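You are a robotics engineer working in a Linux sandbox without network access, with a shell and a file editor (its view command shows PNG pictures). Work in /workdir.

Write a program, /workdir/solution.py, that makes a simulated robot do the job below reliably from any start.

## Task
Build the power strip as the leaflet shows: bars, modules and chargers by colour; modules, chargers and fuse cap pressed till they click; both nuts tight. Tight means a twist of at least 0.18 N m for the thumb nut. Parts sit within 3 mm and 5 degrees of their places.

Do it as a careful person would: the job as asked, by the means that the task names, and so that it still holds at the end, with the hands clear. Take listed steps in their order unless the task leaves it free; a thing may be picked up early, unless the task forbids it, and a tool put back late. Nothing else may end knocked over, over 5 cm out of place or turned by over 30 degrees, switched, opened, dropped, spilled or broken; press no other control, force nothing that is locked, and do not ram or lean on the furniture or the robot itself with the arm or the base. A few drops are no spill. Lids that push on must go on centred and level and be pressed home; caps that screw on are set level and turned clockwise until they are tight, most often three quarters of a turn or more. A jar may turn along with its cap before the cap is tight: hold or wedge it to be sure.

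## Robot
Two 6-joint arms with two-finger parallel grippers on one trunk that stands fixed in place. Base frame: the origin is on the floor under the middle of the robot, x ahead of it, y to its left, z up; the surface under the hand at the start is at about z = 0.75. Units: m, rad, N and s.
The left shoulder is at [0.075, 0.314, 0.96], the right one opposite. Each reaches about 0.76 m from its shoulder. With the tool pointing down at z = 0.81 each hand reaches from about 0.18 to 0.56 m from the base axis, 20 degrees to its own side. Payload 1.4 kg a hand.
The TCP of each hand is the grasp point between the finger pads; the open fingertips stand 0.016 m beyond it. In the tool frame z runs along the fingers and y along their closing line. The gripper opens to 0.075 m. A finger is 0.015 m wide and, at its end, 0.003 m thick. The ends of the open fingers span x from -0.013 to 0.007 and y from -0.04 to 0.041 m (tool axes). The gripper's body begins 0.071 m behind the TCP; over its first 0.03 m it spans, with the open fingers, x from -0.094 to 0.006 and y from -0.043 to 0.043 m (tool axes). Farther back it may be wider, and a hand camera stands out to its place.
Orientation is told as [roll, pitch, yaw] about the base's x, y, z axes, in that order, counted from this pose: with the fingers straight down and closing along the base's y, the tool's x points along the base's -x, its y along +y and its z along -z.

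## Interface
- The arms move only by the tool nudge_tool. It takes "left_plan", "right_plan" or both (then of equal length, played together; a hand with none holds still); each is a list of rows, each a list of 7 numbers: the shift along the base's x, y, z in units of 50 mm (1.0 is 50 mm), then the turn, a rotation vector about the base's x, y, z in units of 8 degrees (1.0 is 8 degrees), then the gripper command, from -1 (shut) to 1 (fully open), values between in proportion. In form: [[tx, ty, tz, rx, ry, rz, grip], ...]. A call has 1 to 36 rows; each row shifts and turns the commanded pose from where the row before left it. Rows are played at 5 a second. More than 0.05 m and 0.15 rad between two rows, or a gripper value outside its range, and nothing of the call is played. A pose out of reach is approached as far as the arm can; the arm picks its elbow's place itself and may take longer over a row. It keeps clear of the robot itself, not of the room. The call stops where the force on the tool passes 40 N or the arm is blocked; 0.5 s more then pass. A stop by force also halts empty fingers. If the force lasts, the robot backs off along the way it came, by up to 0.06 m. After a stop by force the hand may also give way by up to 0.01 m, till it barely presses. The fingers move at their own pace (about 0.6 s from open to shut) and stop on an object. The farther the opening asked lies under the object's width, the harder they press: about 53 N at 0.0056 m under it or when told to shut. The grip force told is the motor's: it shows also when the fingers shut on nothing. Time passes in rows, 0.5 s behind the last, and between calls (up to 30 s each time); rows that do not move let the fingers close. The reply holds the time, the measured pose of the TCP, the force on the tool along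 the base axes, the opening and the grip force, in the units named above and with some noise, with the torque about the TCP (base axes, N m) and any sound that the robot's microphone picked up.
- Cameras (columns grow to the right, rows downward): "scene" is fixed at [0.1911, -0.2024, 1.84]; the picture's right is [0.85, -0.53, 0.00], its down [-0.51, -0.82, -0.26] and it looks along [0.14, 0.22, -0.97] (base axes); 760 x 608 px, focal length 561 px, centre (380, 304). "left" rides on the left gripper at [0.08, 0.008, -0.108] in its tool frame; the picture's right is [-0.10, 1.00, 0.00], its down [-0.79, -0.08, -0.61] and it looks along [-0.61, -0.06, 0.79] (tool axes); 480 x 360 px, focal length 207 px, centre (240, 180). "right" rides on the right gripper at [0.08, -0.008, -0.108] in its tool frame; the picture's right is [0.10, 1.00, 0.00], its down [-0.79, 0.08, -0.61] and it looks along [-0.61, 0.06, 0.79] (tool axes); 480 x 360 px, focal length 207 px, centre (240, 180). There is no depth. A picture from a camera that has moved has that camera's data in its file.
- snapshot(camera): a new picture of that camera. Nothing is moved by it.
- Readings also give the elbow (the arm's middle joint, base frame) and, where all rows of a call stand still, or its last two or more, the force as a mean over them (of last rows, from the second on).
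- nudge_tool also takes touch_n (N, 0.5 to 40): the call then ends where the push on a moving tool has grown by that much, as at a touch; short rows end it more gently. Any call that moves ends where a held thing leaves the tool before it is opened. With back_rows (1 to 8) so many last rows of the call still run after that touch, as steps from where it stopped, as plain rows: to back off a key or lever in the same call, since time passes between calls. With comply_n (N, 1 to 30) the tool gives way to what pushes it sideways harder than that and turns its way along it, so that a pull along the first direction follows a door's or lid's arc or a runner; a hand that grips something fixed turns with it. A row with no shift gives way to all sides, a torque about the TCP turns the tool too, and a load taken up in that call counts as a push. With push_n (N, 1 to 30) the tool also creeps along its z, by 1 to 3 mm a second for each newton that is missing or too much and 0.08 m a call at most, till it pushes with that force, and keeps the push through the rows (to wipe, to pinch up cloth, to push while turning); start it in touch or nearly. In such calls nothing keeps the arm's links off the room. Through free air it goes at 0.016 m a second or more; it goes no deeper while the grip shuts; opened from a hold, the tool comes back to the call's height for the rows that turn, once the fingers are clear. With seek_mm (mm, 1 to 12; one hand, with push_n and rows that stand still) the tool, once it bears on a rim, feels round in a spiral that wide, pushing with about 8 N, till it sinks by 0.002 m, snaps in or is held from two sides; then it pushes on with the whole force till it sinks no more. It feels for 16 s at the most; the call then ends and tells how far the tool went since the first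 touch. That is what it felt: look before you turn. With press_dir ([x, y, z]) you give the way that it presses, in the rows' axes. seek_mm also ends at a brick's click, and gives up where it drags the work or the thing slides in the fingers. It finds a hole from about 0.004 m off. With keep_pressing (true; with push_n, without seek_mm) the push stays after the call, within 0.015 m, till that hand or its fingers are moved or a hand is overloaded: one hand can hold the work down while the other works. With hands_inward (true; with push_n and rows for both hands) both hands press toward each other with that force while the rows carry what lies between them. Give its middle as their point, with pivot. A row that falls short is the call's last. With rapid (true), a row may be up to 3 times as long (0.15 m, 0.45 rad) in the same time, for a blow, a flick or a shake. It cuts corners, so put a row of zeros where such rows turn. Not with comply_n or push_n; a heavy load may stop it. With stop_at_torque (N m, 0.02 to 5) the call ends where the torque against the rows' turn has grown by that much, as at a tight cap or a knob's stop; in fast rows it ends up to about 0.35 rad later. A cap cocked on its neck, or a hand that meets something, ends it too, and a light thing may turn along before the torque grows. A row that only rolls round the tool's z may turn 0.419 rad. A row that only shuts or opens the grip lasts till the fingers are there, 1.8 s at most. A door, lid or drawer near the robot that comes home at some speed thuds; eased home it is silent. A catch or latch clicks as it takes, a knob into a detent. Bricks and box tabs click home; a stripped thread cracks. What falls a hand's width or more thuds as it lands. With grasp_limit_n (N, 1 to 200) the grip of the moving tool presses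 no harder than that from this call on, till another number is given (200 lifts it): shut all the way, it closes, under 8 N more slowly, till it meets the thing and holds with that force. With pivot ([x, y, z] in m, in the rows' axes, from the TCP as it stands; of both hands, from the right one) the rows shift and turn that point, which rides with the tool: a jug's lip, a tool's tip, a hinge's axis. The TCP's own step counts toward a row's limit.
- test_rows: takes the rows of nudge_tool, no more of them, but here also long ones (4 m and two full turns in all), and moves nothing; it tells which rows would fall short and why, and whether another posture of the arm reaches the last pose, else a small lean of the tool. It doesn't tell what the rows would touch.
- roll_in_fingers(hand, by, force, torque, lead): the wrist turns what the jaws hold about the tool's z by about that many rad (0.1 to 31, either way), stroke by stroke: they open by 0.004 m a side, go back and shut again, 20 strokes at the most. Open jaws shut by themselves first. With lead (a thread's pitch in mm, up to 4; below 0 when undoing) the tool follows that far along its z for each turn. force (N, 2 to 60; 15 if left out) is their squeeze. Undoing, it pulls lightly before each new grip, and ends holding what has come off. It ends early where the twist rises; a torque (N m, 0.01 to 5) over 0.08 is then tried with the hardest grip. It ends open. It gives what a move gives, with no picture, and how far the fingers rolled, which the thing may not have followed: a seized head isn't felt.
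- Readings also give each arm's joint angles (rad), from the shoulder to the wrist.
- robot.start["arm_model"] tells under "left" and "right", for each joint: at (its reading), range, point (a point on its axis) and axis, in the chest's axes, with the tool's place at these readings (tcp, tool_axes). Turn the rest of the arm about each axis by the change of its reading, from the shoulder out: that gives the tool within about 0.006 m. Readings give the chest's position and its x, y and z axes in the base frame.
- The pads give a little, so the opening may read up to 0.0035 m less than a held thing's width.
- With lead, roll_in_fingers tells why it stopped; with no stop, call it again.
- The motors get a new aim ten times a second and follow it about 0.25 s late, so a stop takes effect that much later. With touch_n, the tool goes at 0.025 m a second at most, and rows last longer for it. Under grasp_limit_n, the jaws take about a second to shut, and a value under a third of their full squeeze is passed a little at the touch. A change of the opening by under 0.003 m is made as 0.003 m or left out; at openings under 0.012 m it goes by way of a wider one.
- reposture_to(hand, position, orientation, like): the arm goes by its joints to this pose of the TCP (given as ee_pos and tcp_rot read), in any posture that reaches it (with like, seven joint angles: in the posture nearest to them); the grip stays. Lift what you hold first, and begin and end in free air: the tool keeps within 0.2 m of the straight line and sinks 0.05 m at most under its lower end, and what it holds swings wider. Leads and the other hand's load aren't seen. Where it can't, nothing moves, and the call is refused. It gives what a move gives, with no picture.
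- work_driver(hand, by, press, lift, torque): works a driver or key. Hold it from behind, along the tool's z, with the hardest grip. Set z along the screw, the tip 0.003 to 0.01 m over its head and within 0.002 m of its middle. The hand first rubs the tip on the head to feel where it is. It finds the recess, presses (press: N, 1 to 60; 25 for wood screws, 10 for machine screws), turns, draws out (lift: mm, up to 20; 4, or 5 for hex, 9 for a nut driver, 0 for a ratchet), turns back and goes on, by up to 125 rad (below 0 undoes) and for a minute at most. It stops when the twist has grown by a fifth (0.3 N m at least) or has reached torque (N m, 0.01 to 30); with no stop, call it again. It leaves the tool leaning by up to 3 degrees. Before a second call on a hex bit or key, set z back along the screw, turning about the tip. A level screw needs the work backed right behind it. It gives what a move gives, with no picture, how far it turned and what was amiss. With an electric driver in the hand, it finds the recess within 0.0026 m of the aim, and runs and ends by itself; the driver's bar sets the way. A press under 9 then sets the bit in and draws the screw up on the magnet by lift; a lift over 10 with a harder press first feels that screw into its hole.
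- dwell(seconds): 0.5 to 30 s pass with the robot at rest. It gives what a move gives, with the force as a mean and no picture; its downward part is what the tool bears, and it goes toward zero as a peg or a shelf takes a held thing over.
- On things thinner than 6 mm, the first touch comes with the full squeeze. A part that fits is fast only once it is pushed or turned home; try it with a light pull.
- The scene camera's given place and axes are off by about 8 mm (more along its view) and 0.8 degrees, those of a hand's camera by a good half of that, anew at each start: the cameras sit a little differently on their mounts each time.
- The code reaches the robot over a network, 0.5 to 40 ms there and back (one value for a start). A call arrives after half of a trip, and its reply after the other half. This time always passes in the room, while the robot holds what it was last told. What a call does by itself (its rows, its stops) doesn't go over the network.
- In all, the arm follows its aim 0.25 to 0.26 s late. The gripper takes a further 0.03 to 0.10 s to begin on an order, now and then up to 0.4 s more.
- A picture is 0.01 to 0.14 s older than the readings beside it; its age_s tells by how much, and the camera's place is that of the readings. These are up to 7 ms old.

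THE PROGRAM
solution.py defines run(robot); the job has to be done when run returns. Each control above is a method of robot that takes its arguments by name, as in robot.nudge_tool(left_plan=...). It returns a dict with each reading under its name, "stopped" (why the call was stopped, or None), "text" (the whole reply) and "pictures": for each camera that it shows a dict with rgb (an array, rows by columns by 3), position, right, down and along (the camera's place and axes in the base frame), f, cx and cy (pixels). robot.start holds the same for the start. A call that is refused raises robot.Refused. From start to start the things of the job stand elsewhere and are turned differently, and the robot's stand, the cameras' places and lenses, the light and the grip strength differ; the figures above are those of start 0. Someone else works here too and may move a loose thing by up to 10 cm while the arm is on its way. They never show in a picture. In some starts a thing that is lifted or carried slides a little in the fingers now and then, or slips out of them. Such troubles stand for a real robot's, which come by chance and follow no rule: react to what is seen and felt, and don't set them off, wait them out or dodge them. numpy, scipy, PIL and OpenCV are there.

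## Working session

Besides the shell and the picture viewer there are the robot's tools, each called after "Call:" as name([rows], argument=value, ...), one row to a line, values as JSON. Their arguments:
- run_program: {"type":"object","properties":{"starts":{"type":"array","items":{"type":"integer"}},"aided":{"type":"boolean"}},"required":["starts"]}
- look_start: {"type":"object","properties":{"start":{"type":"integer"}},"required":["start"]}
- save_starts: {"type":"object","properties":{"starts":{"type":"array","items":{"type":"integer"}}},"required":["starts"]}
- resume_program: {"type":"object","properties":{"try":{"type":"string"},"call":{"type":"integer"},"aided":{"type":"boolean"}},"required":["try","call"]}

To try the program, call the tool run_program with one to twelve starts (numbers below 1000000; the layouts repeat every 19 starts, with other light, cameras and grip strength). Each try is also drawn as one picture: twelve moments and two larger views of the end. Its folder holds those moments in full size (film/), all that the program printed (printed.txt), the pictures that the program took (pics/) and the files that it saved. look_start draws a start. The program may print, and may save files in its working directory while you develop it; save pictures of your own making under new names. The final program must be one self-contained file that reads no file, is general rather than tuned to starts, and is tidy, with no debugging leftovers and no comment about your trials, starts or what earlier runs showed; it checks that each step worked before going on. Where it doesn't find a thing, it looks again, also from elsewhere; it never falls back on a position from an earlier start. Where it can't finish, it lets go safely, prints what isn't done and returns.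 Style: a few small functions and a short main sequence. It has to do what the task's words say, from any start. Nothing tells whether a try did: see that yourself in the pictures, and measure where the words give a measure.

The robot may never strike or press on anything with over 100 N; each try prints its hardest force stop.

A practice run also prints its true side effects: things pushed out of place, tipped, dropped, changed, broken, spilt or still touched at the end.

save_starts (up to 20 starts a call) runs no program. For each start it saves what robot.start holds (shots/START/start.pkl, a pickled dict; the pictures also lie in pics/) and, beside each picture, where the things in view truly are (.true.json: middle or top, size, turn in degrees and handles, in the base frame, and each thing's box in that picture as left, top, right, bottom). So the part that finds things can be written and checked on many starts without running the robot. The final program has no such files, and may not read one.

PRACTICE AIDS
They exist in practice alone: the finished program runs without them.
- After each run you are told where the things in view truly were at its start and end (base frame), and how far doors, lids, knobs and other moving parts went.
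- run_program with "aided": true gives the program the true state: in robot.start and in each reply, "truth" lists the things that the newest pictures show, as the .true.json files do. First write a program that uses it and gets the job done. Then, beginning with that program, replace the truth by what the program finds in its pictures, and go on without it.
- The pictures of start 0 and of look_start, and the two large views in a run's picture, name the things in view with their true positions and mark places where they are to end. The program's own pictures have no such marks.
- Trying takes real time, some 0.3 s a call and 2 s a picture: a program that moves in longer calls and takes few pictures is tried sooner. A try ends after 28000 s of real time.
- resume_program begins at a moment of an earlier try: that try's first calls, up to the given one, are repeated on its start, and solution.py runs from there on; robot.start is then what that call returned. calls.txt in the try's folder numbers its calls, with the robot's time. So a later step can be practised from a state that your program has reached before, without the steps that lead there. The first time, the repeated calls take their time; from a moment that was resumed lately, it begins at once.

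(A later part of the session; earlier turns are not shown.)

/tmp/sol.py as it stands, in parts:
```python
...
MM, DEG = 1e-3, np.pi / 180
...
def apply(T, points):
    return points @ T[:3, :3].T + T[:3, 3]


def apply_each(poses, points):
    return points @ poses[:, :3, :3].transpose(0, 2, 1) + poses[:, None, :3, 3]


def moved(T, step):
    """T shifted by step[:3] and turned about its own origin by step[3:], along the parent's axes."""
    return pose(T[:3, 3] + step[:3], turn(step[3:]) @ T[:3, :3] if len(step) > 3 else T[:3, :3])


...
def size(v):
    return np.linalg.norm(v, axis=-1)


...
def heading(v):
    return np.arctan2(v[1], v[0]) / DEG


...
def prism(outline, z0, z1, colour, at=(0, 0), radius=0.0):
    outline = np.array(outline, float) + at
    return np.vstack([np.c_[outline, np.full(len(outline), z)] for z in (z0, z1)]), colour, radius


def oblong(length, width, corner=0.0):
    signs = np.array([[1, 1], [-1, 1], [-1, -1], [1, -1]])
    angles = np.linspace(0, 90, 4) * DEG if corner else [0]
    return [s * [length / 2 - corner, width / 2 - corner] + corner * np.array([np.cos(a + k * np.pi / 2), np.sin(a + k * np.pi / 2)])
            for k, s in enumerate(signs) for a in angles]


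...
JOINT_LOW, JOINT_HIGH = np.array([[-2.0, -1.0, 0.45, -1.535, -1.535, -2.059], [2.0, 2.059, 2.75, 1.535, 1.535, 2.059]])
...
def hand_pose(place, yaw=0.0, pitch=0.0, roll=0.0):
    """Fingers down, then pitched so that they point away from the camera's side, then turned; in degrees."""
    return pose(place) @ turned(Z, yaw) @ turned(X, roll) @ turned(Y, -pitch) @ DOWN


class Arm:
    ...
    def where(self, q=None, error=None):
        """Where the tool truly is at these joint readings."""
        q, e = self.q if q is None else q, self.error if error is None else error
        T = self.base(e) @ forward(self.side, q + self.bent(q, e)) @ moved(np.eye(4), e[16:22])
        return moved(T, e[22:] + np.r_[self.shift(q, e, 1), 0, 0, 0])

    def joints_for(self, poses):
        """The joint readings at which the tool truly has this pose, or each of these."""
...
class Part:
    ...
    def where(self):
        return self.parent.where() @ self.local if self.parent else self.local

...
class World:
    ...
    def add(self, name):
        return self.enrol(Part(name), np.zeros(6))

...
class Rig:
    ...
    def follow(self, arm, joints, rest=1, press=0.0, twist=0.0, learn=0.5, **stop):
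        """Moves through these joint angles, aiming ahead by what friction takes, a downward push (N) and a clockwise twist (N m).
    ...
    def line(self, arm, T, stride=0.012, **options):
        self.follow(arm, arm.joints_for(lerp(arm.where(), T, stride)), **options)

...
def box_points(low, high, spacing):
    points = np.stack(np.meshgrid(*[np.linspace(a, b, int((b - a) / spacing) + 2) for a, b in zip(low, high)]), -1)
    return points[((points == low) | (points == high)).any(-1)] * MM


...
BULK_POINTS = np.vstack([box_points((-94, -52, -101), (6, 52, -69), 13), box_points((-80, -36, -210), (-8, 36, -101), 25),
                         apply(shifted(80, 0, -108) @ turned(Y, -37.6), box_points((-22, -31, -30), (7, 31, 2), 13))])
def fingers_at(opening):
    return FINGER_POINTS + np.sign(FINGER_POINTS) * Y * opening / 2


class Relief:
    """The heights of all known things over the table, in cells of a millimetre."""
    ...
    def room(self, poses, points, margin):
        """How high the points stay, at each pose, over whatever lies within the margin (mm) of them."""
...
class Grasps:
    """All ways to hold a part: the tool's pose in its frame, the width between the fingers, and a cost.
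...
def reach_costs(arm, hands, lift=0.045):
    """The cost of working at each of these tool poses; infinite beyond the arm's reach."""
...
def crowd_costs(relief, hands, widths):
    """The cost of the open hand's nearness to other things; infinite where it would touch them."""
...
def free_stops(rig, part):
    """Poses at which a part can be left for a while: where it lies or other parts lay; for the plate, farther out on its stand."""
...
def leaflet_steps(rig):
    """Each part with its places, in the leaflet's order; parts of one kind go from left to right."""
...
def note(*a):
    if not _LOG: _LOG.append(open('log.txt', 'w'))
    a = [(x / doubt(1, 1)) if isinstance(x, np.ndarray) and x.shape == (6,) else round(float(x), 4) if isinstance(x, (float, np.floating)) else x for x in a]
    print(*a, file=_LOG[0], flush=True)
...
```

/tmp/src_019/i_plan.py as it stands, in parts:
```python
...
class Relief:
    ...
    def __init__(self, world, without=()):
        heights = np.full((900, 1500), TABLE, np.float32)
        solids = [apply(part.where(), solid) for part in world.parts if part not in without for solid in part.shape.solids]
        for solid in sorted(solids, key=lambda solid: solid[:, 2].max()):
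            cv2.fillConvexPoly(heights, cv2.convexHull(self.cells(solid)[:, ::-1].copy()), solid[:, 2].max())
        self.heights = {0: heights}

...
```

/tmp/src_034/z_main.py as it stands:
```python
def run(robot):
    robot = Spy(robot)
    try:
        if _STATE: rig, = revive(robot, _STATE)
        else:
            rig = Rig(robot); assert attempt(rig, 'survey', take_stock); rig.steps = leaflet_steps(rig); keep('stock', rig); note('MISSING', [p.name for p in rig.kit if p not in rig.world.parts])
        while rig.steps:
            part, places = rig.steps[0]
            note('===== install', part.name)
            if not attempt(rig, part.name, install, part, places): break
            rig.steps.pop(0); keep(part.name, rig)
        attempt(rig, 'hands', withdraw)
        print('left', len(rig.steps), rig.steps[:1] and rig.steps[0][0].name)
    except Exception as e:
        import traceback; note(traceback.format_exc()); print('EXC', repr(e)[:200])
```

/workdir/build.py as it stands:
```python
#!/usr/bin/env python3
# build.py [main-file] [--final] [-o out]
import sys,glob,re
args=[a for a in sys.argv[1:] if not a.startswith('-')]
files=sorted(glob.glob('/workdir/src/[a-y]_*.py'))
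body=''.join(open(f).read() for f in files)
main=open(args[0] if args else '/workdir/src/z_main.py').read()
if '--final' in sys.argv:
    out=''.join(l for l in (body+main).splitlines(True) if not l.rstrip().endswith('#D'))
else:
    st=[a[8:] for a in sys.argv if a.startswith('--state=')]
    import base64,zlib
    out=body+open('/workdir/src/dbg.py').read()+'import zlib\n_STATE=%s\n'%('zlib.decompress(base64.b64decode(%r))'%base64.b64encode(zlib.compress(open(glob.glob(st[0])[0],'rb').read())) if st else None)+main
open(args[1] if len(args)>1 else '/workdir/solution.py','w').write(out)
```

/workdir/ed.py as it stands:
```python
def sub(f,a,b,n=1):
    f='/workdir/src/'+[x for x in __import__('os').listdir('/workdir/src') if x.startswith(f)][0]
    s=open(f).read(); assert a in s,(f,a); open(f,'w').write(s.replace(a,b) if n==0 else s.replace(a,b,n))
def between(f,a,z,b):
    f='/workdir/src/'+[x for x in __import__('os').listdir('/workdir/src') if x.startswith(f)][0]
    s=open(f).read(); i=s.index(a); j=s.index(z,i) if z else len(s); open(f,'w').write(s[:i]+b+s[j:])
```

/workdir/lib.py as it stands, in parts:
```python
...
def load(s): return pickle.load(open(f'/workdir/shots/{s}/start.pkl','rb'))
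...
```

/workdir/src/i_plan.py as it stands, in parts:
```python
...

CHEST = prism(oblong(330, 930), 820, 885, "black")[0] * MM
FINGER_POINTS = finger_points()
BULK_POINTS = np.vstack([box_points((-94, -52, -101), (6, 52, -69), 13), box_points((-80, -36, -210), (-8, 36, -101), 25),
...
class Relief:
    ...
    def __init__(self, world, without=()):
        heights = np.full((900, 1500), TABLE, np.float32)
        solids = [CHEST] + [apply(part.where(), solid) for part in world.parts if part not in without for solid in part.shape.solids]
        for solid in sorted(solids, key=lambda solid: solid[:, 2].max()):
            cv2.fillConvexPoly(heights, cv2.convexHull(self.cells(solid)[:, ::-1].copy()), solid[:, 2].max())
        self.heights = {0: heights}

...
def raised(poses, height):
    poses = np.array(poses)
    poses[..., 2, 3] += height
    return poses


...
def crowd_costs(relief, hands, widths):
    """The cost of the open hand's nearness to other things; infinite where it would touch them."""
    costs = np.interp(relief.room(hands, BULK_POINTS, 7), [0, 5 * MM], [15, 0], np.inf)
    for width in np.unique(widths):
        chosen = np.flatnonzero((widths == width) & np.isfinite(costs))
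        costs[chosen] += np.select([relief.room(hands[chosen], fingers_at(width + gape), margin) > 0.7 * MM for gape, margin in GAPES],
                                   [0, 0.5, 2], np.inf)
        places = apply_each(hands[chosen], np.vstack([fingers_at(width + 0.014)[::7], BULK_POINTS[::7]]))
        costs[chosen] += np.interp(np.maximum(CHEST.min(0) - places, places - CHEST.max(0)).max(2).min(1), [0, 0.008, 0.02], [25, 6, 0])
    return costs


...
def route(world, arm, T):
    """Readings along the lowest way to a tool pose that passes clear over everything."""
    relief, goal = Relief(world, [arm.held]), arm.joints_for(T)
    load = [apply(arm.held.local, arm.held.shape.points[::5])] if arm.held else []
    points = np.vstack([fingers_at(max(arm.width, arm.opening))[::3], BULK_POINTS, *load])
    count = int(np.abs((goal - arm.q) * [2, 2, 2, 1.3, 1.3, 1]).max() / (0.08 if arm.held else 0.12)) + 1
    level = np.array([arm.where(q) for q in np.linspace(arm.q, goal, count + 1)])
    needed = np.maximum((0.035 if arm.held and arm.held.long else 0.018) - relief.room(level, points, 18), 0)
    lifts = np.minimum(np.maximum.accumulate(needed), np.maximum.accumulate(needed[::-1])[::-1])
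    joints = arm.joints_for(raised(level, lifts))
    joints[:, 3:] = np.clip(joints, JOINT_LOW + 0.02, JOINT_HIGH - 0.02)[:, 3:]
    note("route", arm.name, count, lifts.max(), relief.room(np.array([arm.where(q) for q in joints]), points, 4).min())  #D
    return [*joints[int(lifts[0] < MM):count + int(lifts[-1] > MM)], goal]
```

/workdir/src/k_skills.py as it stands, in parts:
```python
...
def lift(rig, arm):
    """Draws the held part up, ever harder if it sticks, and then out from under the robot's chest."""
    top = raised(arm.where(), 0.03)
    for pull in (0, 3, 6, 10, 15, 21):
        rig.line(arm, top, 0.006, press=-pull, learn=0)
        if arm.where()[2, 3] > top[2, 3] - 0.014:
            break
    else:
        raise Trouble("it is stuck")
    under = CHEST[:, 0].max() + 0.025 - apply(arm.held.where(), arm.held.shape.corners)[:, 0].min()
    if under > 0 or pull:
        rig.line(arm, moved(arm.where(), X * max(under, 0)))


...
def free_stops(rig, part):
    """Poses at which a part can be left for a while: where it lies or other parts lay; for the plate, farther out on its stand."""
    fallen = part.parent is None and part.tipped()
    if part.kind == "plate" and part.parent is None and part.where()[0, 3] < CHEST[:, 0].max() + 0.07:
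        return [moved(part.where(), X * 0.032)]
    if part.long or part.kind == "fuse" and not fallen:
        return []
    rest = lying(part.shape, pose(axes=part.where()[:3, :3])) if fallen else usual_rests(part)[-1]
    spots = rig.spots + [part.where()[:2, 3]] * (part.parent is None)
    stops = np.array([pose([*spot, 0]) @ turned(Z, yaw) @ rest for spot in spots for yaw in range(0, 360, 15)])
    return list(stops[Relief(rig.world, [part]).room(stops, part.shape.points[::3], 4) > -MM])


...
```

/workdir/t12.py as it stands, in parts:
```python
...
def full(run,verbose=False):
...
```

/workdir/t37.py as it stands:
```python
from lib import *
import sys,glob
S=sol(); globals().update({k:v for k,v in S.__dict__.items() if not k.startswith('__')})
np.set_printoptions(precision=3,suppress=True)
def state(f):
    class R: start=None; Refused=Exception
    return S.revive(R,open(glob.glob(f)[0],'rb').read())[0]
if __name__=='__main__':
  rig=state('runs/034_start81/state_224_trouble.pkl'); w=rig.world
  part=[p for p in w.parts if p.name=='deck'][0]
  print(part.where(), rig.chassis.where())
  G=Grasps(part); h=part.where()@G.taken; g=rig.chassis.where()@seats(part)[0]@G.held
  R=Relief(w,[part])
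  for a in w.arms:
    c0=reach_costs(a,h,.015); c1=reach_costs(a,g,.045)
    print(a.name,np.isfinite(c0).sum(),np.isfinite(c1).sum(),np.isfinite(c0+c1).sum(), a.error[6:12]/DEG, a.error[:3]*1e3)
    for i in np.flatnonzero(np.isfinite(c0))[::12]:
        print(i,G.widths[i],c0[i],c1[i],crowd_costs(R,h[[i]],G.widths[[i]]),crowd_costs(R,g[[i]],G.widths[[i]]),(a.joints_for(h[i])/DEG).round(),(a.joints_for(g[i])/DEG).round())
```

```bash
cd /workdir && export OMP_NUM_THREADS=1 && cat > t43.py <<'E'
from t37 import *
rig=state('runs/034_start83/state_*stock.pkl'); w=rig.world
for p in w.parts: print(p.name,(p.where()[:3,3]*1e3).round(), round(heading(p.where()[:3,0])))
steps=leaflet_steps(rig)
def desc(arm,h):
    q=arm.joints_for(h)/DEG
    return 'ln%d r%d %s'%(np.arccos(-h[2,2])/DEG,round(np.arcsin(h[2,1])/DEG),q.round())
for part,Se in steps:
    if part.name=='white module':
        G=Grasps(part); goals=[rig.chassis.where()@s for s in Se]; st=free_stops(rig,part)
        R=Relief(w,[part])
        for nm,P,lift in (('pick',part.where(),.015),('g0',goals[0],.045),('g1',goals[1],.045)):
            for arm in w.arms:
                c=reach_costs(arm,P@G.taken,lift); cc=np.full(len(c),np.inf); ok=np.isfinite(c); cc[ok]=crowd_costs(R,P@G.taken[ok],G.widths[ok])
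                print(nm,arm.name,ok.sum(),np.isfinite(cc).sum())
                if nm=='pick':
                  for i in np.flatnonzero(ok)[::3]: print('   ',i,'%.1f %.1f'%(c[i],cc[i]),desc(arm,P@G.taken[i]), R.room((P@G.taken[i])[None],BULK_POINTS,7)*1e3,R.room((P@G.taken[i])[None],fingers_at(0.045),1)*1e3)
        break
    part.parent,part.local=rig.chassis,Se[0]
E
python3 t43.py
```

```text
chassis [329.  62. 750.] 95
deck [ 469. -127.  762.] -89
face plate [206.  66. 763.] 96
red module [351. 305. 750.] -176
blue module [189. 342. 750.] 108
green module [418. 465. 750.] 80
black module [280. 432. 750.] 92
grey module [287. 342. 750.] 91
end block [ 412. -398.  750.] 22
end block [ 330. -439.  750.] 3
brown bar [448. 265. 760.] 93
green bar [510. 274. 752.] 96
blue bar [415. 264. 761.] 93
fuse cap [278. 530. 750.] 78
leaflet [546. -85. 750.] 4
thumb nut [ 202. -231.  750.] 159
thumb nut [ 381. -218.  750.] 160
white module [184. 455. 749.] 148
red charger [ 288. -153.  762.] 4
blue charger [ 320. -264.  770.] 93
charger holder [ 320. -264.  750.] 93
fuse holder [349. 411. 750.] 93
fuse [349. 411. 753.] 93
white charger [ 269. -420.  761.] -103
pick left 150 0
    0 2.0 inf ln41 r0 [ 89.  36. 136.  34. -36.  57.] [-109.8] [-120.364]
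    3 1.4 inf ln32 r0 [ 85.  28. 141.  29. -30.  64.] [-92.313] [-118.827]
    6 1.1 inf ln23 r0 [ 81.  20. 145.  26. -23.  71.] [-75.344] [-119.624]
    9 1.0 inf ln14 r0 [ 75.  14. 148.  24. -15.  78.] [-62.453] [-118.705]
    12 1.0 inf ln5 r0 [ 68.   9. 150.  23.  -6.  86.] [-45.819] [-117.67]
    15 1.1 inf ln3 r0 [ 60.   7. 150.  25.   3.  93.] [-36.894] [-116.519]
    18 1.2 inf ln12 r0 [ 52.   7. 149.  27.  12. 101.] [-36.803] [-120.367]
    21 1.6 inf ln21 r0 [ 45.   9. 147.  31.  20. 110.] [-34.779] [-119.381]
    35 2.0 inf ln42 r0 [ 17.  41. 126.  45.  30. -35.] [-13.551] [-118.655]
    38 1.3 inf ln33 r0 [ 20.  33. 132.  39.  25. -42.] [5.511] [-119.557]
    41 0.7 inf ln24 r0 [ 24.  26. 137.  33.  19. -48.] [21.622] [-118.147]
    44 0.5 inf ln15 r0 [ 29.  19. 142.  29.  12. -54.] [-37.528] [-119.504]
    47 0.5 inf ln6 r0 [ 35.  13. 146.  26.   5. -61.] [-37.562] [-120.713]
    50 0.7 inf ln2 r0 [ 41.   9. 148.  24.  -4. -68.] [-36.838] [-121.733]
    53 1.1 inf ln11 r0 [ 49.   6. 150.  24. -13. -75.] [-39.356] [-118.153]
    56 1.5 inf ln20 r0 [ 57.   6. 150.  25. -22. -83.] [-43.554] [-118.955]
    59 1.9 inf ln29 r0 [ 64.   9. 149.  28. -31. -92.] [-49.476] [-115.721]
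    62 2.4 inf ln38 r0 [  71.   14.  146.   32.  -39. -102.] [-57.024] [-116.635]
    65 4.0 inf ln47 r0 [  78.   21.  143.   39.  -46. -113.] [-65.912] [-117.471]
    72 1.5 inf ln35 r0 [ 87.  29. 140.  31. -32.  62.] [-95.106] [-116.356]
    75 1.1 inf ln26 r0 [ 82.  22. 144.  27. -25.  69.] [-77.917] [-116.898]
    78 1.0 inf ln17 r0 [ 77.  15. 147.  25. -18.  76.] [-65.297] [-116.027]
    81 1.0 inf ln8 r0 [ 70.  10. 149.  24.  -9.  83.] [-48.198] [-115.033]
    84 1.0 inf ln0 r0 [ 63.   7. 150.  25.  -0.  91.] [-33.446] [-113.913]
    87 1.1 inf ln9 r0 [ 55.   6. 150.  27.   9.  99.] [-35.373] [-117.662]
    90 1.3 inf ln18 r0 [ 47.   7. 148.  30.  18. 107.] [-35.244] [-116.731]
    93 2.8 inf ln27 r0 [ 40.  11. 145.  35.  25. 116.] [-33.254] [-115.635]
    107 1.5 inf ln36 r0 [ 19.  35. 130.  42.  27. -40.] [2.168] [-116.272]
    110 0.9 inf ln27 r0 [ 23.  27. 136.  36.  21. -46.] [21.077] [-114.667]
    113 0.5 inf ln18 r0 [ 27.  20. 140.  31.  15. -52.] [-35.402] [-116.067]
    116 0.4 inf ln9 r0 [ 33.  14. 144.  28.   7. -59.] [-35.455] [-117.329]
    119 0.6 inf ln0 r0 [ 39.   9. 147.  26.  -1. -65.] [-33.45] [-118.411]
    122 0.9 inf ln8 r0 [ 46.   6. 149.  25. -10. -73.] [-35.293] [-119.308]
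    125 1.3 inf ln17 r0 [ 54.   5. 150.  25. -19. -80.] [-38.941] [-115.702]
    128 1.7 inf ln26 r0 [ 62.   7. 149.  27. -28. -89.] [-44.352] [-112.402]
    131 2.2 inf ln35 r0 [ 69.  11. 147.  31. -36. -98.] [-51.344] [-113.338]
    134 3.1 inf ln44 r0 [  76.   18.  144.   37.  -44. -109.] [-59.841] [-114.203]
    176 1.8 inf ln39 r0 [ 54.  51. 101.  69.  -3.   9.] [-3.101] [-122.244]
    179 1.0 inf ln30 r0 [ 53.  43. 110.  59.  -3.  10.] [15.905] [-119.774]
    182 0.5 inf ln21 r0 [ 53.  34. 119.  50.  -2.  10.] [19.596] [-120.468]
    185 0.2 inf ln12 r0 [ 53.  26. 128.  40.  -2.  11.] [11.808] [-120.987]
    188 0.0 inf ln3 r0 [ 52.  18. 137.  30.  -1.  11.] [-36.219] [-121.32]
    191 0.4 inf ln5 r0 [ 51.  10. 146.  20.   0.  12.] [-37.514] [-121.983]
    194 1.7 inf ln14 r0 [ 50.   3. 155.   9.   1.  13.] [-40.592] [-122.733]
    247 1.5 inf ln36 r0 [ 54.  48. 104.  66.  -3.   9.] [6.258] [-119.327]
    250 0.8 inf ln27 r0 [ 53.  40. 113.  57.  -3.  10.] [25.158] [-117.024]
    253 0.4 inf ln18 r0 [ 53.  31. 122.  47.  -2.  10.] [20.388] [-117.661]
    256 0.1 inf ln9 r0 [ 52.  23. 131.  37.  -1.  11.] [11.546] [-118.119]
    259 0.0 inf ln0 r0 [ 52.  15. 140.  27.  -1.  12.] [-33.411] [-118.387]
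    262 0.7 inf ln8 r0 [ 51.   7. 148.  17.   0.  12.] [-35.335] [-119.258]
pick right 0 0
g0 left 129 85
g0 right 96 65
g1 left 129 85
g1 right 96 65
```

```bash
cd /workdir && export OMP_NUM_THREADS=1 && cat ed.py && cat > /tmp/e.py <<'E'
import sys; sys.path.insert(0,'/workdir')
from ed import *
sub('i_','''CHEST = prism(oblong(330, 930), 820, 885, "black")[0] * MM
''','''CHEST_LOW, CHEST_HIGH = np.array([(-0.165, -0.465, 0.82), (0.165, 0.465, 0.885)])
''')
sub('i_','''solids = [CHEST] + [apply(''','''solids = [apply(''')
sub('i_','''        places = apply_each(hands[chosen], np.vstack([fingers_at(width + 0.014)[::7], BULK_POINTS[::7]]))
        costs[chosen] += np.interp(np.maximum(CHEST.min(0) - places, places - CHEST.max(0)).max(2).min(1), [0, 0.008, 0.02], [25, 6, 0])
''','''        for index in chosen[hands[chosen, 0, 3] < 0.35]:
            places = apply(hands[index], np.vstack([fingers_at(width + 0.014), BULK_POINTS]))
            room = np.maximum(CHEST_LOW - places, places - CHEST_HIGH).max(1).min()
            costs[index] += np.interp(room, [4 * MM, 12 * MM, 25 * MM], [40, 6, 0], np.inf)
''')
between('i_','''    needed = np.maximum((0.035''','''    note("route"''','''    places = apply_each(level, points)
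    level[:, 0, 3] += ((CHEST_HIGH[0] + 0.025 - places[..., 0]) * (np.abs(places) < CHEST_HIGH + 0.02).all(2)).max(1)
    needed = np.maximum((0.035 if arm.held and arm.held.long else 0.018) - relief.room(level, points, 18), 0)
    lifts = np.minimum(np.maximum.accumulate(needed), np.maximum.accumulate(needed[::-1])[::-1])
    poses = np.array([arm.where(), level[0], *raised(level, lifts), level[-1], arm.where(goal)])
    joints = arm.joints_for(poses[1:][np.abs(np.diff(poses, axis=0)).max((1, 2)) > 2 * MM][:-1])
    joints[:, 3:] = np.clip(joints, JOINT_LOW + 0.02, JOINT_HIGH - 0.02)[:, 3:]
''')
E
python3 /tmp/e.py; sed -n '/^def route/,$p' src/i_plan.py; grep -n CHEST src/*.py
```

```text
def sub(f,a,b,n=1):
    f='/workdir/src/'+[x for x in __import__('os').listdir('/workdir/src') if x.startswith(f)][0]
    s=open(f).read(); assert a in s,(f,a); open(f,'w').write(s.replace(a,b) if n==0 else s.replace(a,b,n))
def between(f,a,z,b):
    f='/workdir/src/'+[x for x in __import__('os').listdir('/workdir/src') if x.startswith(f)][0]
    s=open(f).read(); i=s.index(a); j=s.index(z,i) if z else len(s); open(f,'w').write(s[:i]+b+s[j:])
def route(world, arm, T):
    """Readings along the lowest way to a tool pose that passes clear over everything."""
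    relief, goal = Relief(world, [arm.held]), arm.joints_for(T)
    load = [apply(arm.held.local, arm.held.shape.points[::5])] if arm.held else []
    points = np.vstack([fingers_at(max(arm.width, arm.opening))[::3], BULK_POINTS, *load])
    count = int(np.abs((goal - arm.q) * [2, 2, 2, 1.3, 1.3, 1]).max() / (0.08 if arm.held else 0.12)) + 1
    level = np.array([arm.where(q) for q in np.linspace(arm.q, goal, count + 1)])
    places = apply_each(level, points)
    level[:, 0, 3] += ((CHEST_HIGH[0] + 0.025 - places[..., 0]) * (np.abs(places) < CHEST_HIGH + 0.02).all(2)).max(1)
    needed = np.maximum((0.035 if arm.held and arm.held.long else 0.018) - relief.room(level, points, 18), 0)
    lifts = np.minimum(np.maximum.accumulate(needed), np.maximum.accumulate(needed[::-1])[::-1])
    poses = np.array([arm.where(), level[0], *raised(level, lifts), level[-1], arm.where(goal)])
    joints = arm.joints_for(poses[1:][np.abs(np.diff(poses, axis=0)).max((1, 2)) > 2 * MM][:-1])
    joints[:, 3:] = np.clip(joints, JOINT_LOW + 0.02, JOINT_HIGH - 0.02)[:, 3:]
    note("route", arm.name, count, lifts.max(), relief.room(np.array([arm.where(q) for q in joints]), points, 4).min())  #D
    return [*joints[int(lifts[0] < MM):count + int(lifts[-1] > MM)], goal]


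src/i_plan.py:14:CHEST_LOW, CHEST_HIGH = np.array([(-0.165, -0.465, 0.82), (0.165, 0.465, 0.885)])
src/i_plan.py:112:            room = np.maximum(CHEST_LOW - places, places - CHEST_HIGH).max(1).min()
src/i_plan.py:159:    level[:, 0, 3] += ((CHEST_HIGH[0] + 0.025 - places[..., 0]) * (np.abs(places) < CHEST_HIGH + 0.02).all(2)).max(1)
src/k_skills.py:127:    under = CHEST[:, 0].max() + 0.025 - apply(arm.held.where(), arm.held.shape.corners)[:, 0].min()
src/k_skills.py:159:    if part.kind == "plate" and part.parent is None and part.where()[0, 3] < CHEST[:, 0].max() + 0.07:
```

```bash
cd /workdir && export OMP_NUM_THREADS=1 && cat > /tmp/e.py <<'E'
import sys; sys.path.insert(0,'/workdir')
from ed import *
sub('i_','''CHEST_LOW, CHEST_HIGH = np.array([(-0.165, -0.465, 0.82), (0.165, 0.465, 0.885)])
''','''# The robot's chest, with as much of the space under it as a hand rises when it lifts a part.
CHEST_LOW, CHEST_HIGH = np.array([(-0.163, -0.46, 0.78), (0.163, 0.46, 0.885)])
''')
sub('i_','''for q in joints]), points, 4)''','''for q in [*joints, goal]]), points, 4)''')
sub('k_','''    under = CHEST[:, 0].max() + 0.025 - apply(arm.held.where(), arm.held.shape.corners)[:, 0].min()
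    if under > 0 or pull:
        rig.line(arm, moved(arm.where(), X * max(under, 0)))
''','''    if pull:
        rig.follow(arm, [arm.q], learn=0)
''')
sub('k_','''ever harder if it sticks, and then out from under the robot's chest.''','''ever harder if it sticks.''')
sub('k_','''CHEST[:, 0].max() + 0.07''','''CHEST_HIGH[0] + 0.07''')
E
python3 /tmp/e.py; python3 build.py; python3 t42.py
```

```text
green module [418. 465. 750.] 3.1  | l w40 [0, 0, 22] ln0 r0 e84 w-26 -> ln0 r0 e117 w29
blue module [189. 342. 750.] 17.9  | l w40 [0, 0, 22] ln11 r0 e143 w5 -> ln11 r0 e98 w33
red module [351. 305. 750.] 3.1  | l w40 [0, 0, 22] ln0 r0 e116 w8 -> ln0 r0 e103 w-37
white module [184. 455. 749.] 40.0  | l w40 [0, 0, 22] ln15 r0 e124 w10 -> ln14 r0 e75 w44
grey module [287. 342. 750.] 3.2  | l w40 [0, 0, 22] ln0 r0 e139 w75 -> ln0 r0 e75 w-28
black module [280. 432. 750.] 3.3  | l w40 [0, 0, 22] ln6 r0 e133 w62 -> ln6 r0 e65 w-26Traceback (most recent call last):
  File "/workdir/t42.py", line 14, in <module>
    WAY.clear(); cheapest_way(w,part,G,goals,st)
                 ~~~~~~~~~~~~^^^^^^^^^^^^^^^^^^^
  File "/tmp/sol.py", line 1186, in cheapest_way
    raise Trouble("no hand can bring it to its place")
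sol.Trouble: no hand can bring it to its place
```

```bash
cd /workdir && ls exp shots/7 shots/7/pics; grep -l test_rows exp/* *.py; grep -rh -i "chest\|itself\|own body" runs/*/log.txt | grep -v "^chest" | cut -c1-330 | sort | uniq | head -20; python3 -c "
import json
for t in json.load(open('/workdir/shots/7/pics/000_scene.true.json')): print(t)" | cut -c1-200
```

```text
exp:
base.py
e1.py
e10.py
e11.py
e12.py
e13.py
e14.py
e15.py
e16.py
e17.py
e2.py
e20.py
e3.py
e4.py
e5.py
e6.py
e7.py
e8.py
e9.py

shots/7:
pics
start.pkl

shots/7/pics:
000_left.json
000_left.png
000_left.true.json
000_right.json
000_right.png
000_right.true.json
000_scene.json
000_scene.png
000_scene.true.json
exp/e11.py
exp/e3.py
time_s
things
```

Call:
look_start(start=7)

```text
clock: 0.0
left_ee_pos: [0.3353, 0.2095, 0.9743]
left_tcp_rot: [0.007, 0.0, 0.0]
left_ft_force: [-0.8, -0.1, -0.6]
left_ft_torque: [-0.03, -0.02, 0.01]
left_gripper_width: 0.0749
left_grip_force: 0.1
left_joint angles: [0.279, 0.229, 0.0, 1.592, 1.321, 1.578, 0.279]
left_elbow: [0.137, 0.2779, 1.217]
right_ee_pos: [0.3166, -0.1015, 0.9745]
right_tcp_rot: [0.003, 0.003, 0.003]
right_ft_force: [0.5, 0.3, -0.5]
right_ft_torque: [0.0, -0.02, -0.01]
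right_gripper_width: 0.0749
right_grip_force: 0.1
right_joint angles: [0.581, 0.342, 0.0, 1.445, 1.356, 1.566, 0.578]
right_elbow: [0.1509, -0.2398, 1.2089]
chest position: [0.0001, -0.0, 0.96]
chest axes: [[1.0, -0.0002, 0.0], [0.0002, 1.0, 0.0], [0.0, 0.0, 1.0]]
pictures: runs/035_start7/pics/000_scene.png, runs/035_start7/pics/000_right.png, runs/035_start7/pics/000_left.png
```

View /workdir/runs/035_start7/pics/000_scene.png

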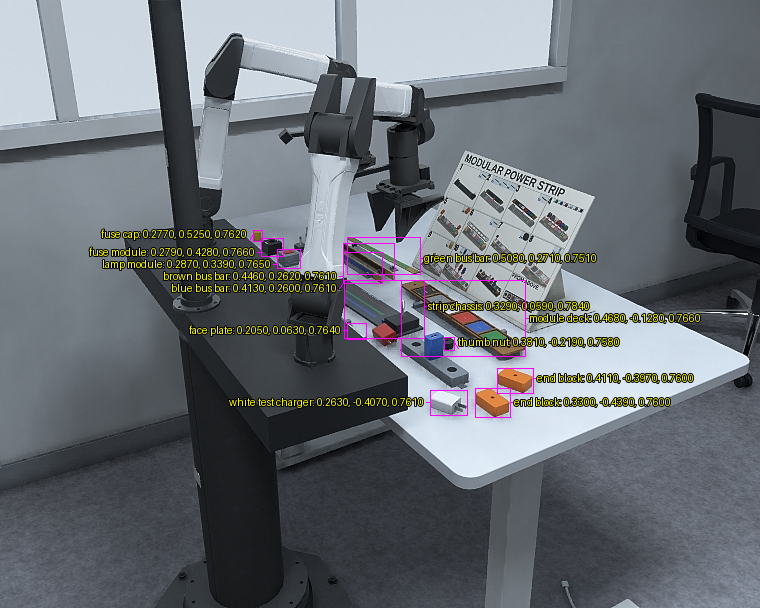

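```bash
cd /workdir && cat exp/e11.py; python3 -c "
import json
for t in json.load(open('/workdir/shots/7/pics/000_scene.true.json'))['things']: print(t['name'],t.get('centre'),t.get('turn'))" | cut -c1-100
```

```text
STRICT=True
def run(robot):
    import re
    rig = Rig(robot); arm = rig.arms[0]; out = []
    for y, z in ((.06, .775), (.4, .775), (.06, .83), (.06, .9), (.46, .775), (.5, .775), (.54, .775)):
        for yaw, pitch, roll in ((0,0,0),(45,0,0),(90,0,0),(-45,0,0),(-90,0,0),(-135,0,0),(135,0,0),(-90,0,9),(-90,0,-9),(-90,20,0),(0,-20,0),(0,20,0)):
            A, B = hand_pose([.4, y, z], yaw, pitch, roll), hand_pose([.12, y, z], yaw, pitch, roll)
            if joint_room(backward(1, hand_pose([.25, y, z], yaw, pitch, roll))) < 0: continue
            P = [arm.aim, hand_pose([.4, .3, .95]), hand_pose([.36, y, .95], yaw / 2), hand_pose([.36, y, z], yaw, pitch, roll), B]
            r = robot.test_rows(left_plan=[[*map(float, gap(b, a) / doubt(50, 8)), 1] for a, b in zip(P, P[1:])])
            out.append((y, z, yaw, pitch, roll, r['text'])); note(*out[-1])
    pickle.dump(out, open('out.pkl', 'wb'))
strip chassis [0.329, 0.059, 0.784] None
brown bus bar [0.446, 0.262, 0.761] None
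green bus bar [0.508, 0.271, 0.751] None
blue bus bar [0.413, 0.26, 0.761] None
module deck [0.468, -0.128, 0.766] None
face plate [0.205, 0.063, 0.764] None
end block [0.411, -0.397, 0.76] None
end block [0.33, -0.439, 0.76] None
cartridge fuse [0.348, 0.407, 0.769] None
fuse module [0.279, 0.428, 0.766] None
lamp module [0.287, 0.339, 0.765] None
red socket module [0.35, 0.302, 0.764] None
usb module [0.416, 0.461, 0.764] None
thumb nut [0.381, -0.219, 0.758] None
fuse cap [0.277, 0.525, 0.762] None
white test charger [0.263, -0.407, 0.761] None
```

```bash
cd /workdir && export OMP_NUM_THREADS=1 && ls runs/*/out.pkl; cat > t44.py <<'E'
from t37 import *
import re
out=pickle.load(open(sorted(glob.glob('runs/*/out.pkl'))[0],'rb'))
print(out[0][-1]); 
for y,z,yaw,pitch,roll,t in out:
    m=re.search(r'row 4[^\n]*',t)
    print(y,z,yaw,pitch,roll,t.replace('\n',' ')[:200]) if y in(.06,.46) and z==.775 else 0
E
python3 t44.py
```

```text
runs/021_start7/out.pkl
left hand would fall short: row 4 (row 4: the arm would meet the robot's body; short by 0.048 m and 0.0 rad; no clear posture reaches the last pose from here)
0.06 0.775 0 0 0 left hand would fall short: row 4 (row 4: the arm would meet the robot's body; short by 0.048 m and 0.0 rad; no clear posture reaches the last pose from here)
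0.06 0.775 45 0 0 left hand would fall short: row 4 (row 4: the arm would meet the robot's body; short by 0.09 m and 0.0 rad; no clear posture reaches the last pose from here)
0.06 0.775 -45 0 0 left hand would fall short: row 4 (row 4: the arm would meet the other arm; short by 0.139 m and 0.0 rad; no clear posture reaches the last pose from here)
0.06 0.775 -90 0 0 left hand would fall short: row 2, 3, 4 (row 2: the arm would meet the other arm; short by 0.008 m and 0.017 rad; no clear posture reaches the last pose from here)
0.06 0.775 -135 0 0 left hand would fall short: row 2, 3, 4 (row 2: the arm would meet the other arm; short by 0.021 m and 0.105 rad; no clear posture reaches the last pose from here)
0.06 0.775 -90 0 9 left hand would fall short: row 2, 3, 4 (row 2: the arm would meet the other arm; short by 0.008 m and 0.017 rad; no clear posture reaches the last pose from here)
0.06 0.775 -90 0 -9 left hand would fall short: row 2, 3, 4 (row 2: the arm would meet the other arm; short by 0.008 m and 0.017 rad; no clear posture reaches the last pose from here)
0.06 0.775 -90 20 0 left hand would fall short: row 2, 3, 4 (row 2: the arm would meet the other arm; short by 0.008 m and 0.017 rad; no clear posture reaches the last pose from here)
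0.06 0.775 0 -20 0 left hand would fall short: row 4 (row 4: the arm would meet the robot's body; short by 0.042 m and 0.0 rad; no clear posture reaches the last pose from here)
0.06 0.775 0 20 0 left hand would fall short: row 4 (row 4: the arm would meet the robot's body; short by 0.184 m and 0.0 rad; no clear posture reaches the last pose from here)
0.46 0.775 0 0 0 left hand would fall short: row 4 (row 4: the arm would meet the robot's body; short by 0.052 m and 0.0 rad; no clear posture reaches the last pose from here)
0.46 0.775 45 0 0 left hand would fall short: row 4 (row 4: the arm would meet the robot's body; short by 0.02 m and 0.0 rad; no clear posture reaches the last pose from here)
0.46 0.775 90 0 0 every row is in reach
0.46 0.775 -45 0 0 left hand would fall short: row 4 (row 4: the arm would meet the robot's body; short by 0.094 m and 0.0 rad; no clear posture reaches the last pose from here)
0.46 0.775 135 0 0 left hand would fall short: row 4 (row 4: the arm would meet the robot's body; short by 0.106 m and 0.0 rad; no clear posture reaches the last pose from here)
0.46 0.775 -90 0 -9 left hand would fall short: row 4 (row 4: joint 6 at its end (1 is at the shoulder); short by 0.121 m and 0.0 rad; no clear posture reaches the last pose from here)
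0.46 0.775 0 -20 0 left hand would fall short: row 4 (row 4: the arm would meet the robot's body; short by 0.043 m and 0.0 rad; no clear posture reaches the last pose from here)
0.46 0.775 0 20 0 left hand would fall short: row 4 (row 4: the arm would meet the robot's body; short by 0.076 m and 0.0 rad; no clear posture reaches the last pose from here)
```

```bash
cd /workdir && export OMP_NUM_THREADS=1 && cat > t44.py <<'E'
from t37 import *
import re
out=pickle.load(open(sorted(glob.glob('runs/*/out.pkl'))[0],'rb'))
lo=CHEST_LOW.copy(); lo[2]=.82
nb=len(box_points((-94, -52, -101), (6, 52, -69), 13)); nw=len(box_points((-80, -36, -210), (-8, 36, -101), 25))
for y,z,yaw,pitch,roll,t in out:
    m=re.search(r"short: row 4 \(row 4: the arm would meet the robot's body; short by ([\d.]+)",t)
    if m:
        T=hand_pose([.12+float(m[1]),y,z],yaw,pitch,roll); r=[]
        for pts in (fingers_at(.075),BULK_POINTS[:nb],BULK_POINTS[nb:nb+nw],BULK_POINTS[nb+nw:]):
            p=apply(T,pts); r.append(size(np.maximum(np.maximum(lo-p,p-CHEST_HIGH),0)).min() or np.maximum(lo-p,p-CHEST_HIGH).max(1).min())
        print(y,z,yaw,pitch,roll,'x %.3f'%T[0,3],(np.array(r)*1e3).round())
E
python3 t44.py
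```

```text
0.06 0.775 0 0 0 x 0.168 [-2. -1. 13. -8.]
0.06 0.775 45 0 0 x 0.210 [-1.  6. 27. -8.]
0.06 0.775 0 -20 0 x 0.162 [ 8. 17. 41. 15.]
0.06 0.775 0 20 0 x 0.304 [114. 101. 103.  -0.]
0.4 0.775 0 0 0 x 0.174 [ 4.  5. 19. -8.]
0.4 0.775 45 0 0 x 0.207 [-4.  3. 24. -8.]
0.4 0.775 90 0 0 x 0.225 [-0. 10. 26. 31.]
0.4 0.775 -45 0 0 x 0.216 [ 5. 12. 33. -8.]
0.4 0.775 -90 0 0 x 0.225 [-0. 10. 26. 33.]
0.4 0.775 135 0 0 x 0.276 [ 19.  10.  31. 135.]
0.4 0.775 -90 0 -9 x 0.216 [ 0. 12. 33. 42.]
0.4 0.775 0 -20 0 x 0.166 [11. 21. 45. 15.]
0.4 0.775 0 20 0 x 0.303 [113. 100. 102.  -1.]
0.06 0.83 0 0 0 x 0.172 [ 2. 14. 49. 47.]
0.06 0.83 45 0 0 x 0.204 [-6. 14. 51. 47.]
0.06 0.83 0 -20 0 x 0.177 [ 4. 34. 67. 70.]
0.06 0.83 0 20 0 x 0.181 [-6.  8. 43. 12.]
0.46 0.775 0 0 0 x 0.172 [ 2.  3. 17. -8.]
0.46 0.775 45 0 0 x 0.140 [  1. -15.  -3.  -8.]
0.46 0.775 -45 0 0 x 0.214 [ 3. 10. 31. 24.]
0.46 0.775 135 0 0 x 0.226 [-12.  -5.  14.  85.]
0.46 0.775 0 -20 0 x 0.163 [ 9. 18. 42. 15.]
0.46 0.775 0 20 0 x 0.196 [  6.  -7.   6. -31.]
0.5 0.775 0 0 0 x 0.135 [-20. -12.   4.   9.]
0.5 0.775 -45 0 0 x 0.185 [-13.  -1.   9.  62.]
0.5 0.775 0 -20 0 x 0.135 [-13. -10.  15.  17.]
0.5 0.775 0 20 0 x 0.135 [-22. -12.   4.   9.]
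0.54 0.775 -45 0 0 x 0.145 [-12.  -6.  13. 102.]
```

```bash
cd /workdir && export OMP_NUM_THREADS=1 && cat > /tmp/e.py <<'E'
import sys; sys.path.insert(0,'/workdir')
from ed import *
sub('i_','''(-0.163, -0.46, 0.78), (0.163, 0.46, 0.885)''','''(-0.163, -0.45, 0.78), (0.163, 0.45, 0.88)''')
sub('i_','''[4 * MM, 12 * MM, 25 * MM]''','''[2 * MM, 12 * MM, 25 * MM]''')
E
python3 /tmp/e.py; python3 build.py; sed -i 's/        WAY.clear(); cheapest_way(w,part,G,goals,st)/        WAY.clear()\n        try: cheapest_way(w,part,G,goals,st)\n        except Trouble: WAY.append((0,0,99,[]))/' t42.py; python3 t42.py
```

```text
green module [418. 465. 750.] 3.1  | l w40 [0, 0, 22] ln0 r0 e84 w-26 -> ln0 r0 e117 w29
blue module [189. 342. 750.] 16.3  | l w40 [0, 0, 22] ln8 r0 e146 w5 -> ln8 r0 e101 w34
red module [351. 305. 750.] 3.1  | l w40 [0, 0, 22] ln0 r0 e116 w8 -> ln0 r0 e103 w-37
white module [184. 455. 749.] 10.7  | l w40 [0, 0, 22] ln9 r0 e130 w10 -> ln8 r0 e82 w46
grey module [287. 342. 750.] 3.2  | l w40 [0, 0, 22] ln0 r0 e139 w75 -> ln0 r0 e75 w-28
black module [280. 432. 750.] 3.3  | l w40 [0, 0, 22] ln6 r0 e133 w62 -> ln6 r0 e65 w-26
face plate [206.  66. 763.] 72.8  | r w8 [0, 0, 4] ln6 r0 e87 w-53 -> ln6 r0 e81 w-50 | l w58 [-50, 0, 2] ln6 r0 e97 w-18 -> ln5 r0 e75 w-29
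pick left 58 reach inf crowd inf g 2.5 [-50.   0.   2.] ln42 r-6 e164 w152
pick left 8.7 reach 0.3 crowd 6.0 g 1.5 [0. 0. 4.] ln12 r0 e119 w54
pick right 58 reach inf crowd inf g 2.5 [-50.   0.   2.] ln42 r-6 e37 w13
pick right 8.7 reach 0.2 crowd 6.0 g 1.5 [0. 0. 4.] ln12 r0 e82 w-51
stop left 58 reach 0.1 crowd 0.0 g 2.5 [-50.   0.   2.] ln6 r-6 e101 w-22
stop left 8.7 reach 2.0 crowd 10.9 g 7.0 [-50.   0.   4.] ln19 r-6 e104 w-113
stop right 58 reach 0.4 crowd 0.3 g 2.5 [-50.   0.   2.] ln19 r6 e111 w38
stop right 8.7 reach 0.1 crowd 22.3 g 7.0 [-50.   0.   4.] ln8 r6 e100 w-43
g0 left 58 reach 0.0 crowd 0.0 g 0.0 [0. 0. 2.] ln0 r0 e97 w-34
g0 left 8.7 reach inf crowd inf g 7.0 [-50.   0.   4.] ln42 r-6 e121 w-109
g0 right 58 reach 0.1 crowd 0.0 g 0.0 [0. 0. 2.] ln5 r0 e70 w40
g0 right 8.7 reach inf crowd inf g 7.0 [-50.   0.   4.] ln42 r-6 e133 w125
g1 left 58 reach 0.0 crowd 0.0 g 0.0 [0. 0. 2.] ln0 r0 e97 w-34
g1 left 8.7 reach inf crowd inf g 7.0 [-50.   0.   4.] ln42 r-6 e60 w21
g1 right 58 reach 0.1 crowd 0.0 g 0.0 [0. 0. 2.] ln5 r0 e70 w40
g1 right 8.7 reach inf crowd inf g 7.0 [-50.   0.   4.] ln42 r-6 e19 w-36
```

```bash
cd /workdir && export OMP_NUM_THREADS=1 && cat > /tmp/e.py <<'E'
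import sys; sys.path.insert(0,'/workdir')
from ed import *
sub('k_','''return [moved(part.where(), X * 0.032)]''','''return [moved(part.where(), X * out) for out in (0.02, 0.026, 0.032)]''')
E
python3 /tmp/e.py; python3 build.py; python3 t42.py | grep -E "^face|stop"; for l in 0 1 2 3 4 5 6 7 8 9 10 11 12 13 14 15 16 17 18; do python3 - <<E
import json,glob
s=set()
for f in glob.glob('/workdir/shots/$l/pics/*.true.json'):
    for t in json.load(open(f))['things']:
        if t['centre'][0]<.245: s.add((t['name'],tuple(t['centre'][:2])))
print($l,s)
E
done
```

```text
face plate [206.  66. 763.] 31.7  | r w8 [0, 0, 4] ln12 r0 e82 w-51 -> ln12 r0 e77 w-49 | l w58 [-50, 0, 2] ln6 r-6 e103 w-20 -> ln5 r-6 e77 w-32
stop left 58 reach 0.4 crowd 4.2 g 2.5 [-50.   0.   2.] ln19 r-6 e80 w-17
stop left 8.7 reach 0.2 crowd 6.0 g 1.5 [0. 0. 4.] ln12 r0 e114 w52
stop right 58 reach 0.4 crowd 5.9 g 2.5 [-50.   0.   2.] ln19 r6 e113 w36
stop right 8.7 reach 0.2 crowd 6.0 g 1.5 [0. 0. 4.] ln12 r0 e77 w-49
0 {('white socket module', (0.217, 0.502))}
1 set()
2 {('white socket module', (0.227, 0.366))}
3 set()
4 {('white socket module', (0.219, 0.55))}
5 set()
6 set()
7 {('face plate', (0.205, 0.063))}
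8 set()
9 set()
10 set()
11 set()
12 {('white socket module', (0.23, 0.32))}
13 {('white socket module', (0.223, 0.295))}
14 set()
15 {('white socket module', (0.237, 0.353))}
16 set()
17 {('white socket module', (0.224, 0.311))}
18 set()
```

```bash
cd /workdir && export OMP_NUM_THREADS=1 && cat rp.py && time N=24 python3 rp.py '\w+ bar' 034 | tail -32
```

```text
# rp.py KINDREGEX RUN... [-v]: replay the filter over recorded insertions; error of the estimated offset against truth
from lib import *
import sys,re,glob,os
from multiprocessing import Pool
S=sol(); NOTES=[]; S.note=lambda *a:NOTES.append(a)
V='-v' in sys.argv; args=[a for a in sys.argv[1:] if a!='-v']; MAXN=int(os.environ.get('N',30))
def some(run,lo,hi):
    out={}
    with open(f'/workdir/runs/{run}/shots.pkl','rb') as f:
        for i in range(hi+1):
            d=pickle.load(f)
            if i>=lo: d['pic']['rgb']=cv2.imdecode(d['pic']['rgb'],1); out[i]=d
    return out
def cases():
    for pat in args[1:]:
        for f in sorted(glob.glob('runs/%s*/log.txt'%pat)):
            log=open(f).read()
            for m in re.finditer(r'^KEEP \d+ over (%s)( RSS.*)?$'%args[0],log,re.M):
                a=log.rfind('in hand',0,m.start())
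                if 'TROUBLE' in log[a:m.start()]: continue
                e=re.search(r'^(PRESSED|TROUBLE)',log[m.end():],re.M)
                if not e: continue
                idx=[int(x) for x in re.findall(r'shot (\d+)',log[m.end():m.end()+e.start()])]
                yield f.split('/')[1],m.group(1),int(re.findall(r'shot (\d+)',log[:a])[-1]),idx[0],min(idx[-1],idx[0]+MAXN)
def one(c):
    run,name,i0,i1,i2=c; sh=some(run,i0,i2); w,arm,v=world_of(S,sh[i0],run); holder=arm; part=arm.held; out=[]; errs=[]
    class R: world=w; arms=w.arms; chassis=[p for p in w.parts if p.name=='chassis'][0]; view=staticmethod(lambda arm:v)
    for p in w.parts:
        if p.kind=='bar' and p.parent is R.chassis: p.shape=S.SHADED_BAR
    for i in range(i0,i2+1):
        d=sh[i]
        for a,s in zip(w.arms,d['arms']):
            way=S.size(S.gap(s['reading'],a.reading)*[1,1,1,.2,.2,.2])+abs(s['force'][2]-a.force[2])*1e-3
            for k in ('reading','q','play','width','force'): setattr(a,k,s[k])
            keep=np.exp(-way/.08); a.error=a.error.copy(); a.error[-6:]*=keep
            w.loosen(a,S.Arm.ERRORS[-6:]*np.sqrt(1-keep**2+min(way/5e-3,.3)),keep)
        arm=w.arms[d['arm']=='right']; v=S.View(d['pic'],arm,w.postures()); NOTES.clear()
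        if i==i1+2 and part.kind=='bar': part.shape,part.measured_in=S.SHADED_BAR,None
        if i==i0: S.look(R,arm,part)
        else: S.look(R,arm,part,R.chassis)
        T=[t for j in (i,i+1,i-1) if j in sh and abs(sh[j]['call']-d['call'])<2 for t in sh[j]['truth'] or []]
        c_=lambda p:S.apply(p.where(),(p.shape.low+p.shape.high)/2)
        ch=[t for t in T if t['name']=='strip chassis']; t=sorted([t for t in T if S._nm(t['name'])==name],key=lambda t:S.size(t['centre']-c_(part)))
        if ch and t and S.size(t[0]['centre']-c_(part))<.04:
            Rm=R.chassis.where()[:3,:3].T
            e=Rm@(c_(part)-c_(R.chassis)+[0,0,.001]-np.array(t[0]['centre'])+ch[0]['centre'])*1e3
            tilt=np.arccos(min(1,abs(part.where()[2,2])))/S.DEG
            if i>i1+2 and arm is not holder: errs.append([*e,tilt-t[0].get('tilt',0)])
            n=[n for n in NOTES if n[0]=='see' and n[2]==name]
            out.append('  %d %s err %s tilt %.1f/%s %s'%(i,arm.name[0],e,tilt,t[0].get('tilt'),n and '%d %.2f %s'%(n[0][3],n[0][4],'!'*int(n[0][5]))))
    errs=np.array(errs).reshape(-1,4)
    return c,errs,out
if __name__=='__main__':
    A=[]
    with Pool(2) as P:
        for c,errs,out in P.imap(one,list(cases())):
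            if len(errs): A.append(np.sqrt((errs**2).mean(0))); print(c[0][9:],c[1],c[2:],'first',errs[0],'rms',A[-1],'max',np.abs(errs).max(0))
            if V: print('\n'.join(out))
    print('mean rms',np.mean(A,0).round(2).tolist())
77 brown bar (25, 26, 50) first [-2.1  0.6 -1.8  0.6] rms [3.9 0.4 1.8 0.6] max [5.2 0.7 2.2 1. ]
77 green bar (246, 247, 271) first [ 0.6 -0.9  1.2  0.7] rms [1.  0.5 0.8 1.1] max [1.8 0.9 1.2 2.1]
77 blue bar (302, 303, 327) first [ 0.2 -0.5  0.9 -0.4] rms [1.  0.7 0.5 0.7] max [1.5 1.3 0.9 0.9]
79 brown bar (25, 26, 45) first [-0.5 -0.3  1.2 -0.4] rms [1.6 0.1 0.6 0.7] max [2.3 0.3 1.2 1.3]
79 green bar (55, 56, 77) first [-0.4 -0.4 -0.6 -0. ] rms [0.3 0.4 0.4 0.7] max [0.6 0.9 0.6 1.4]
79 blue bar (83, 84, 101) first [ 0.5  0.6  0.1 -0.7] rms [0.4 0.3 0.6 1.1] max [0.6 0.6 1.  1.4]
81 brown bar (25, 26, 43) first [ 1.1 -1.   2.7 -0.6] rms [1.  1.2 2.  0.7] max [1.3 1.5 2.7 1.1]
81 green bar (49, 50, 71) first [-1.1  0.3  0.4  0.8] rms [0.7 0.2 0.4 1.2] max [1.1 0.4 0.6 1.8]
81 blue bar (80, 81, 105) first [ 0.4 -0.4  0.7 -1.1] rms [1.8 0.6 0.4 0.8] max [2.5 0.9 0.8 1.1]
83 brown bar (25, 26, 45) first [-0.  -0.3 -1.  -0.4] rms [0.4 0.4 1.2 0.7] max [0.8 0.6 1.7 0.9]
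85 brown bar (25, 26, 45) first [-1.4  0.5 -1.5 -0.4] rms [1.9 0.3 1.7 0.9] max [2.3 0.7 2.1 1.3]
85 green bar (51, 52, 76) first [-0.7  0.3 -0.7 -0.4] rms [1.2 0.4 1.1 1.4] max [2.  0.7 1.5 2.8]
85 blue bar (103, 104, 127) first [ 0.4  0.   0.5 -0.2] rms [0.6 0.5 0.3 0.3] max [1.1 0.8 0.6 0.8]
86 brown bar (25, 26, 47) first [-0.7 -0.2  0.5  0.1] rms [0.8 0.3 0.6 0.7] max [1.2 0.5 1.  1.3]
87 brown bar (25, 26, 50) first [ 0.4 -0.5  1.8  1.4] rms [0.7 0.6 1.1 1.6] max [1.3 1.  1.8 2.4]
87 green bar (77, 78, 95) first [-0.9  0.2 -0.4  0.3] rms [1.4 0.5 0.6 0.5] max [2.2 1.2 1.  0.8]
87 blue bar (101, 102, 123) first [0.5 0.7 0.1 0.7] rms [0.7 0.8 0.7 0.7] max [1.6 1.2 1.1 1. ]
90 brown bar (25, 26, 49) first [-0.8 -0.  -0.1 -0.7] rms [1.4 0.3 0.3 0.5] max [1.8 0.5 0.7 0.7]
90 green bar (55, 56, 80) first [ 0.6  0.4  0.5 -1.3] rms [1.  0.4 1.1 1.5] max [1.6 0.6 1.7 2.2]
90 blue bar (93, 94, 115) first [-0.   0.1 -0.4 -0.3] rms [0.5 0.6 0.5 0.7] max [0.8 0.8 0.9 1.2]
92 brown bar (25, 26, 45) first [-1.6 -0.1 -0.3  0.3] rms [1.7 0.3 0.4 0.8] max [2.  0.7 0.8 1.4]
92 green bar (51, 52, 76) first [-1.5 -0.2 -0.4  0.8] rms [2.3 0.4 0.5 0.9] max [3.1 0.7 0.7 1.6]
92 blue bar (87, 88, 109) first [-1.4  0.2 -0.3  0.6] rms [0.8 0.6 1.1 0.4] max [1.6 1.1 1.6 0.8]
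93 brown bar (25, 26, 43) first [-1.5  0.4  1.3  0.1] rms [1.8 0.3 0.6 0.4] max [2.6 0.5 1.3 0.6]
93 green bar (49, 50, 74) first [-0.4  0.1  0.1 -0.8] rms [1.6 0.3 0.4 0.5] max [2.3 0.7 0.8 0.9]
93 blue bar (83, 84, 108) first [ 0.6  0.8 -0.3  0.2] rms [0.4 0.6 0.4 0.8] max [0.9 0.8 0.8 1.7]
mean rms [1.19, 0.46, 0.77, 0.8]
real	2m26.319s
user	3m31.205s
sys	0m5.629s
```

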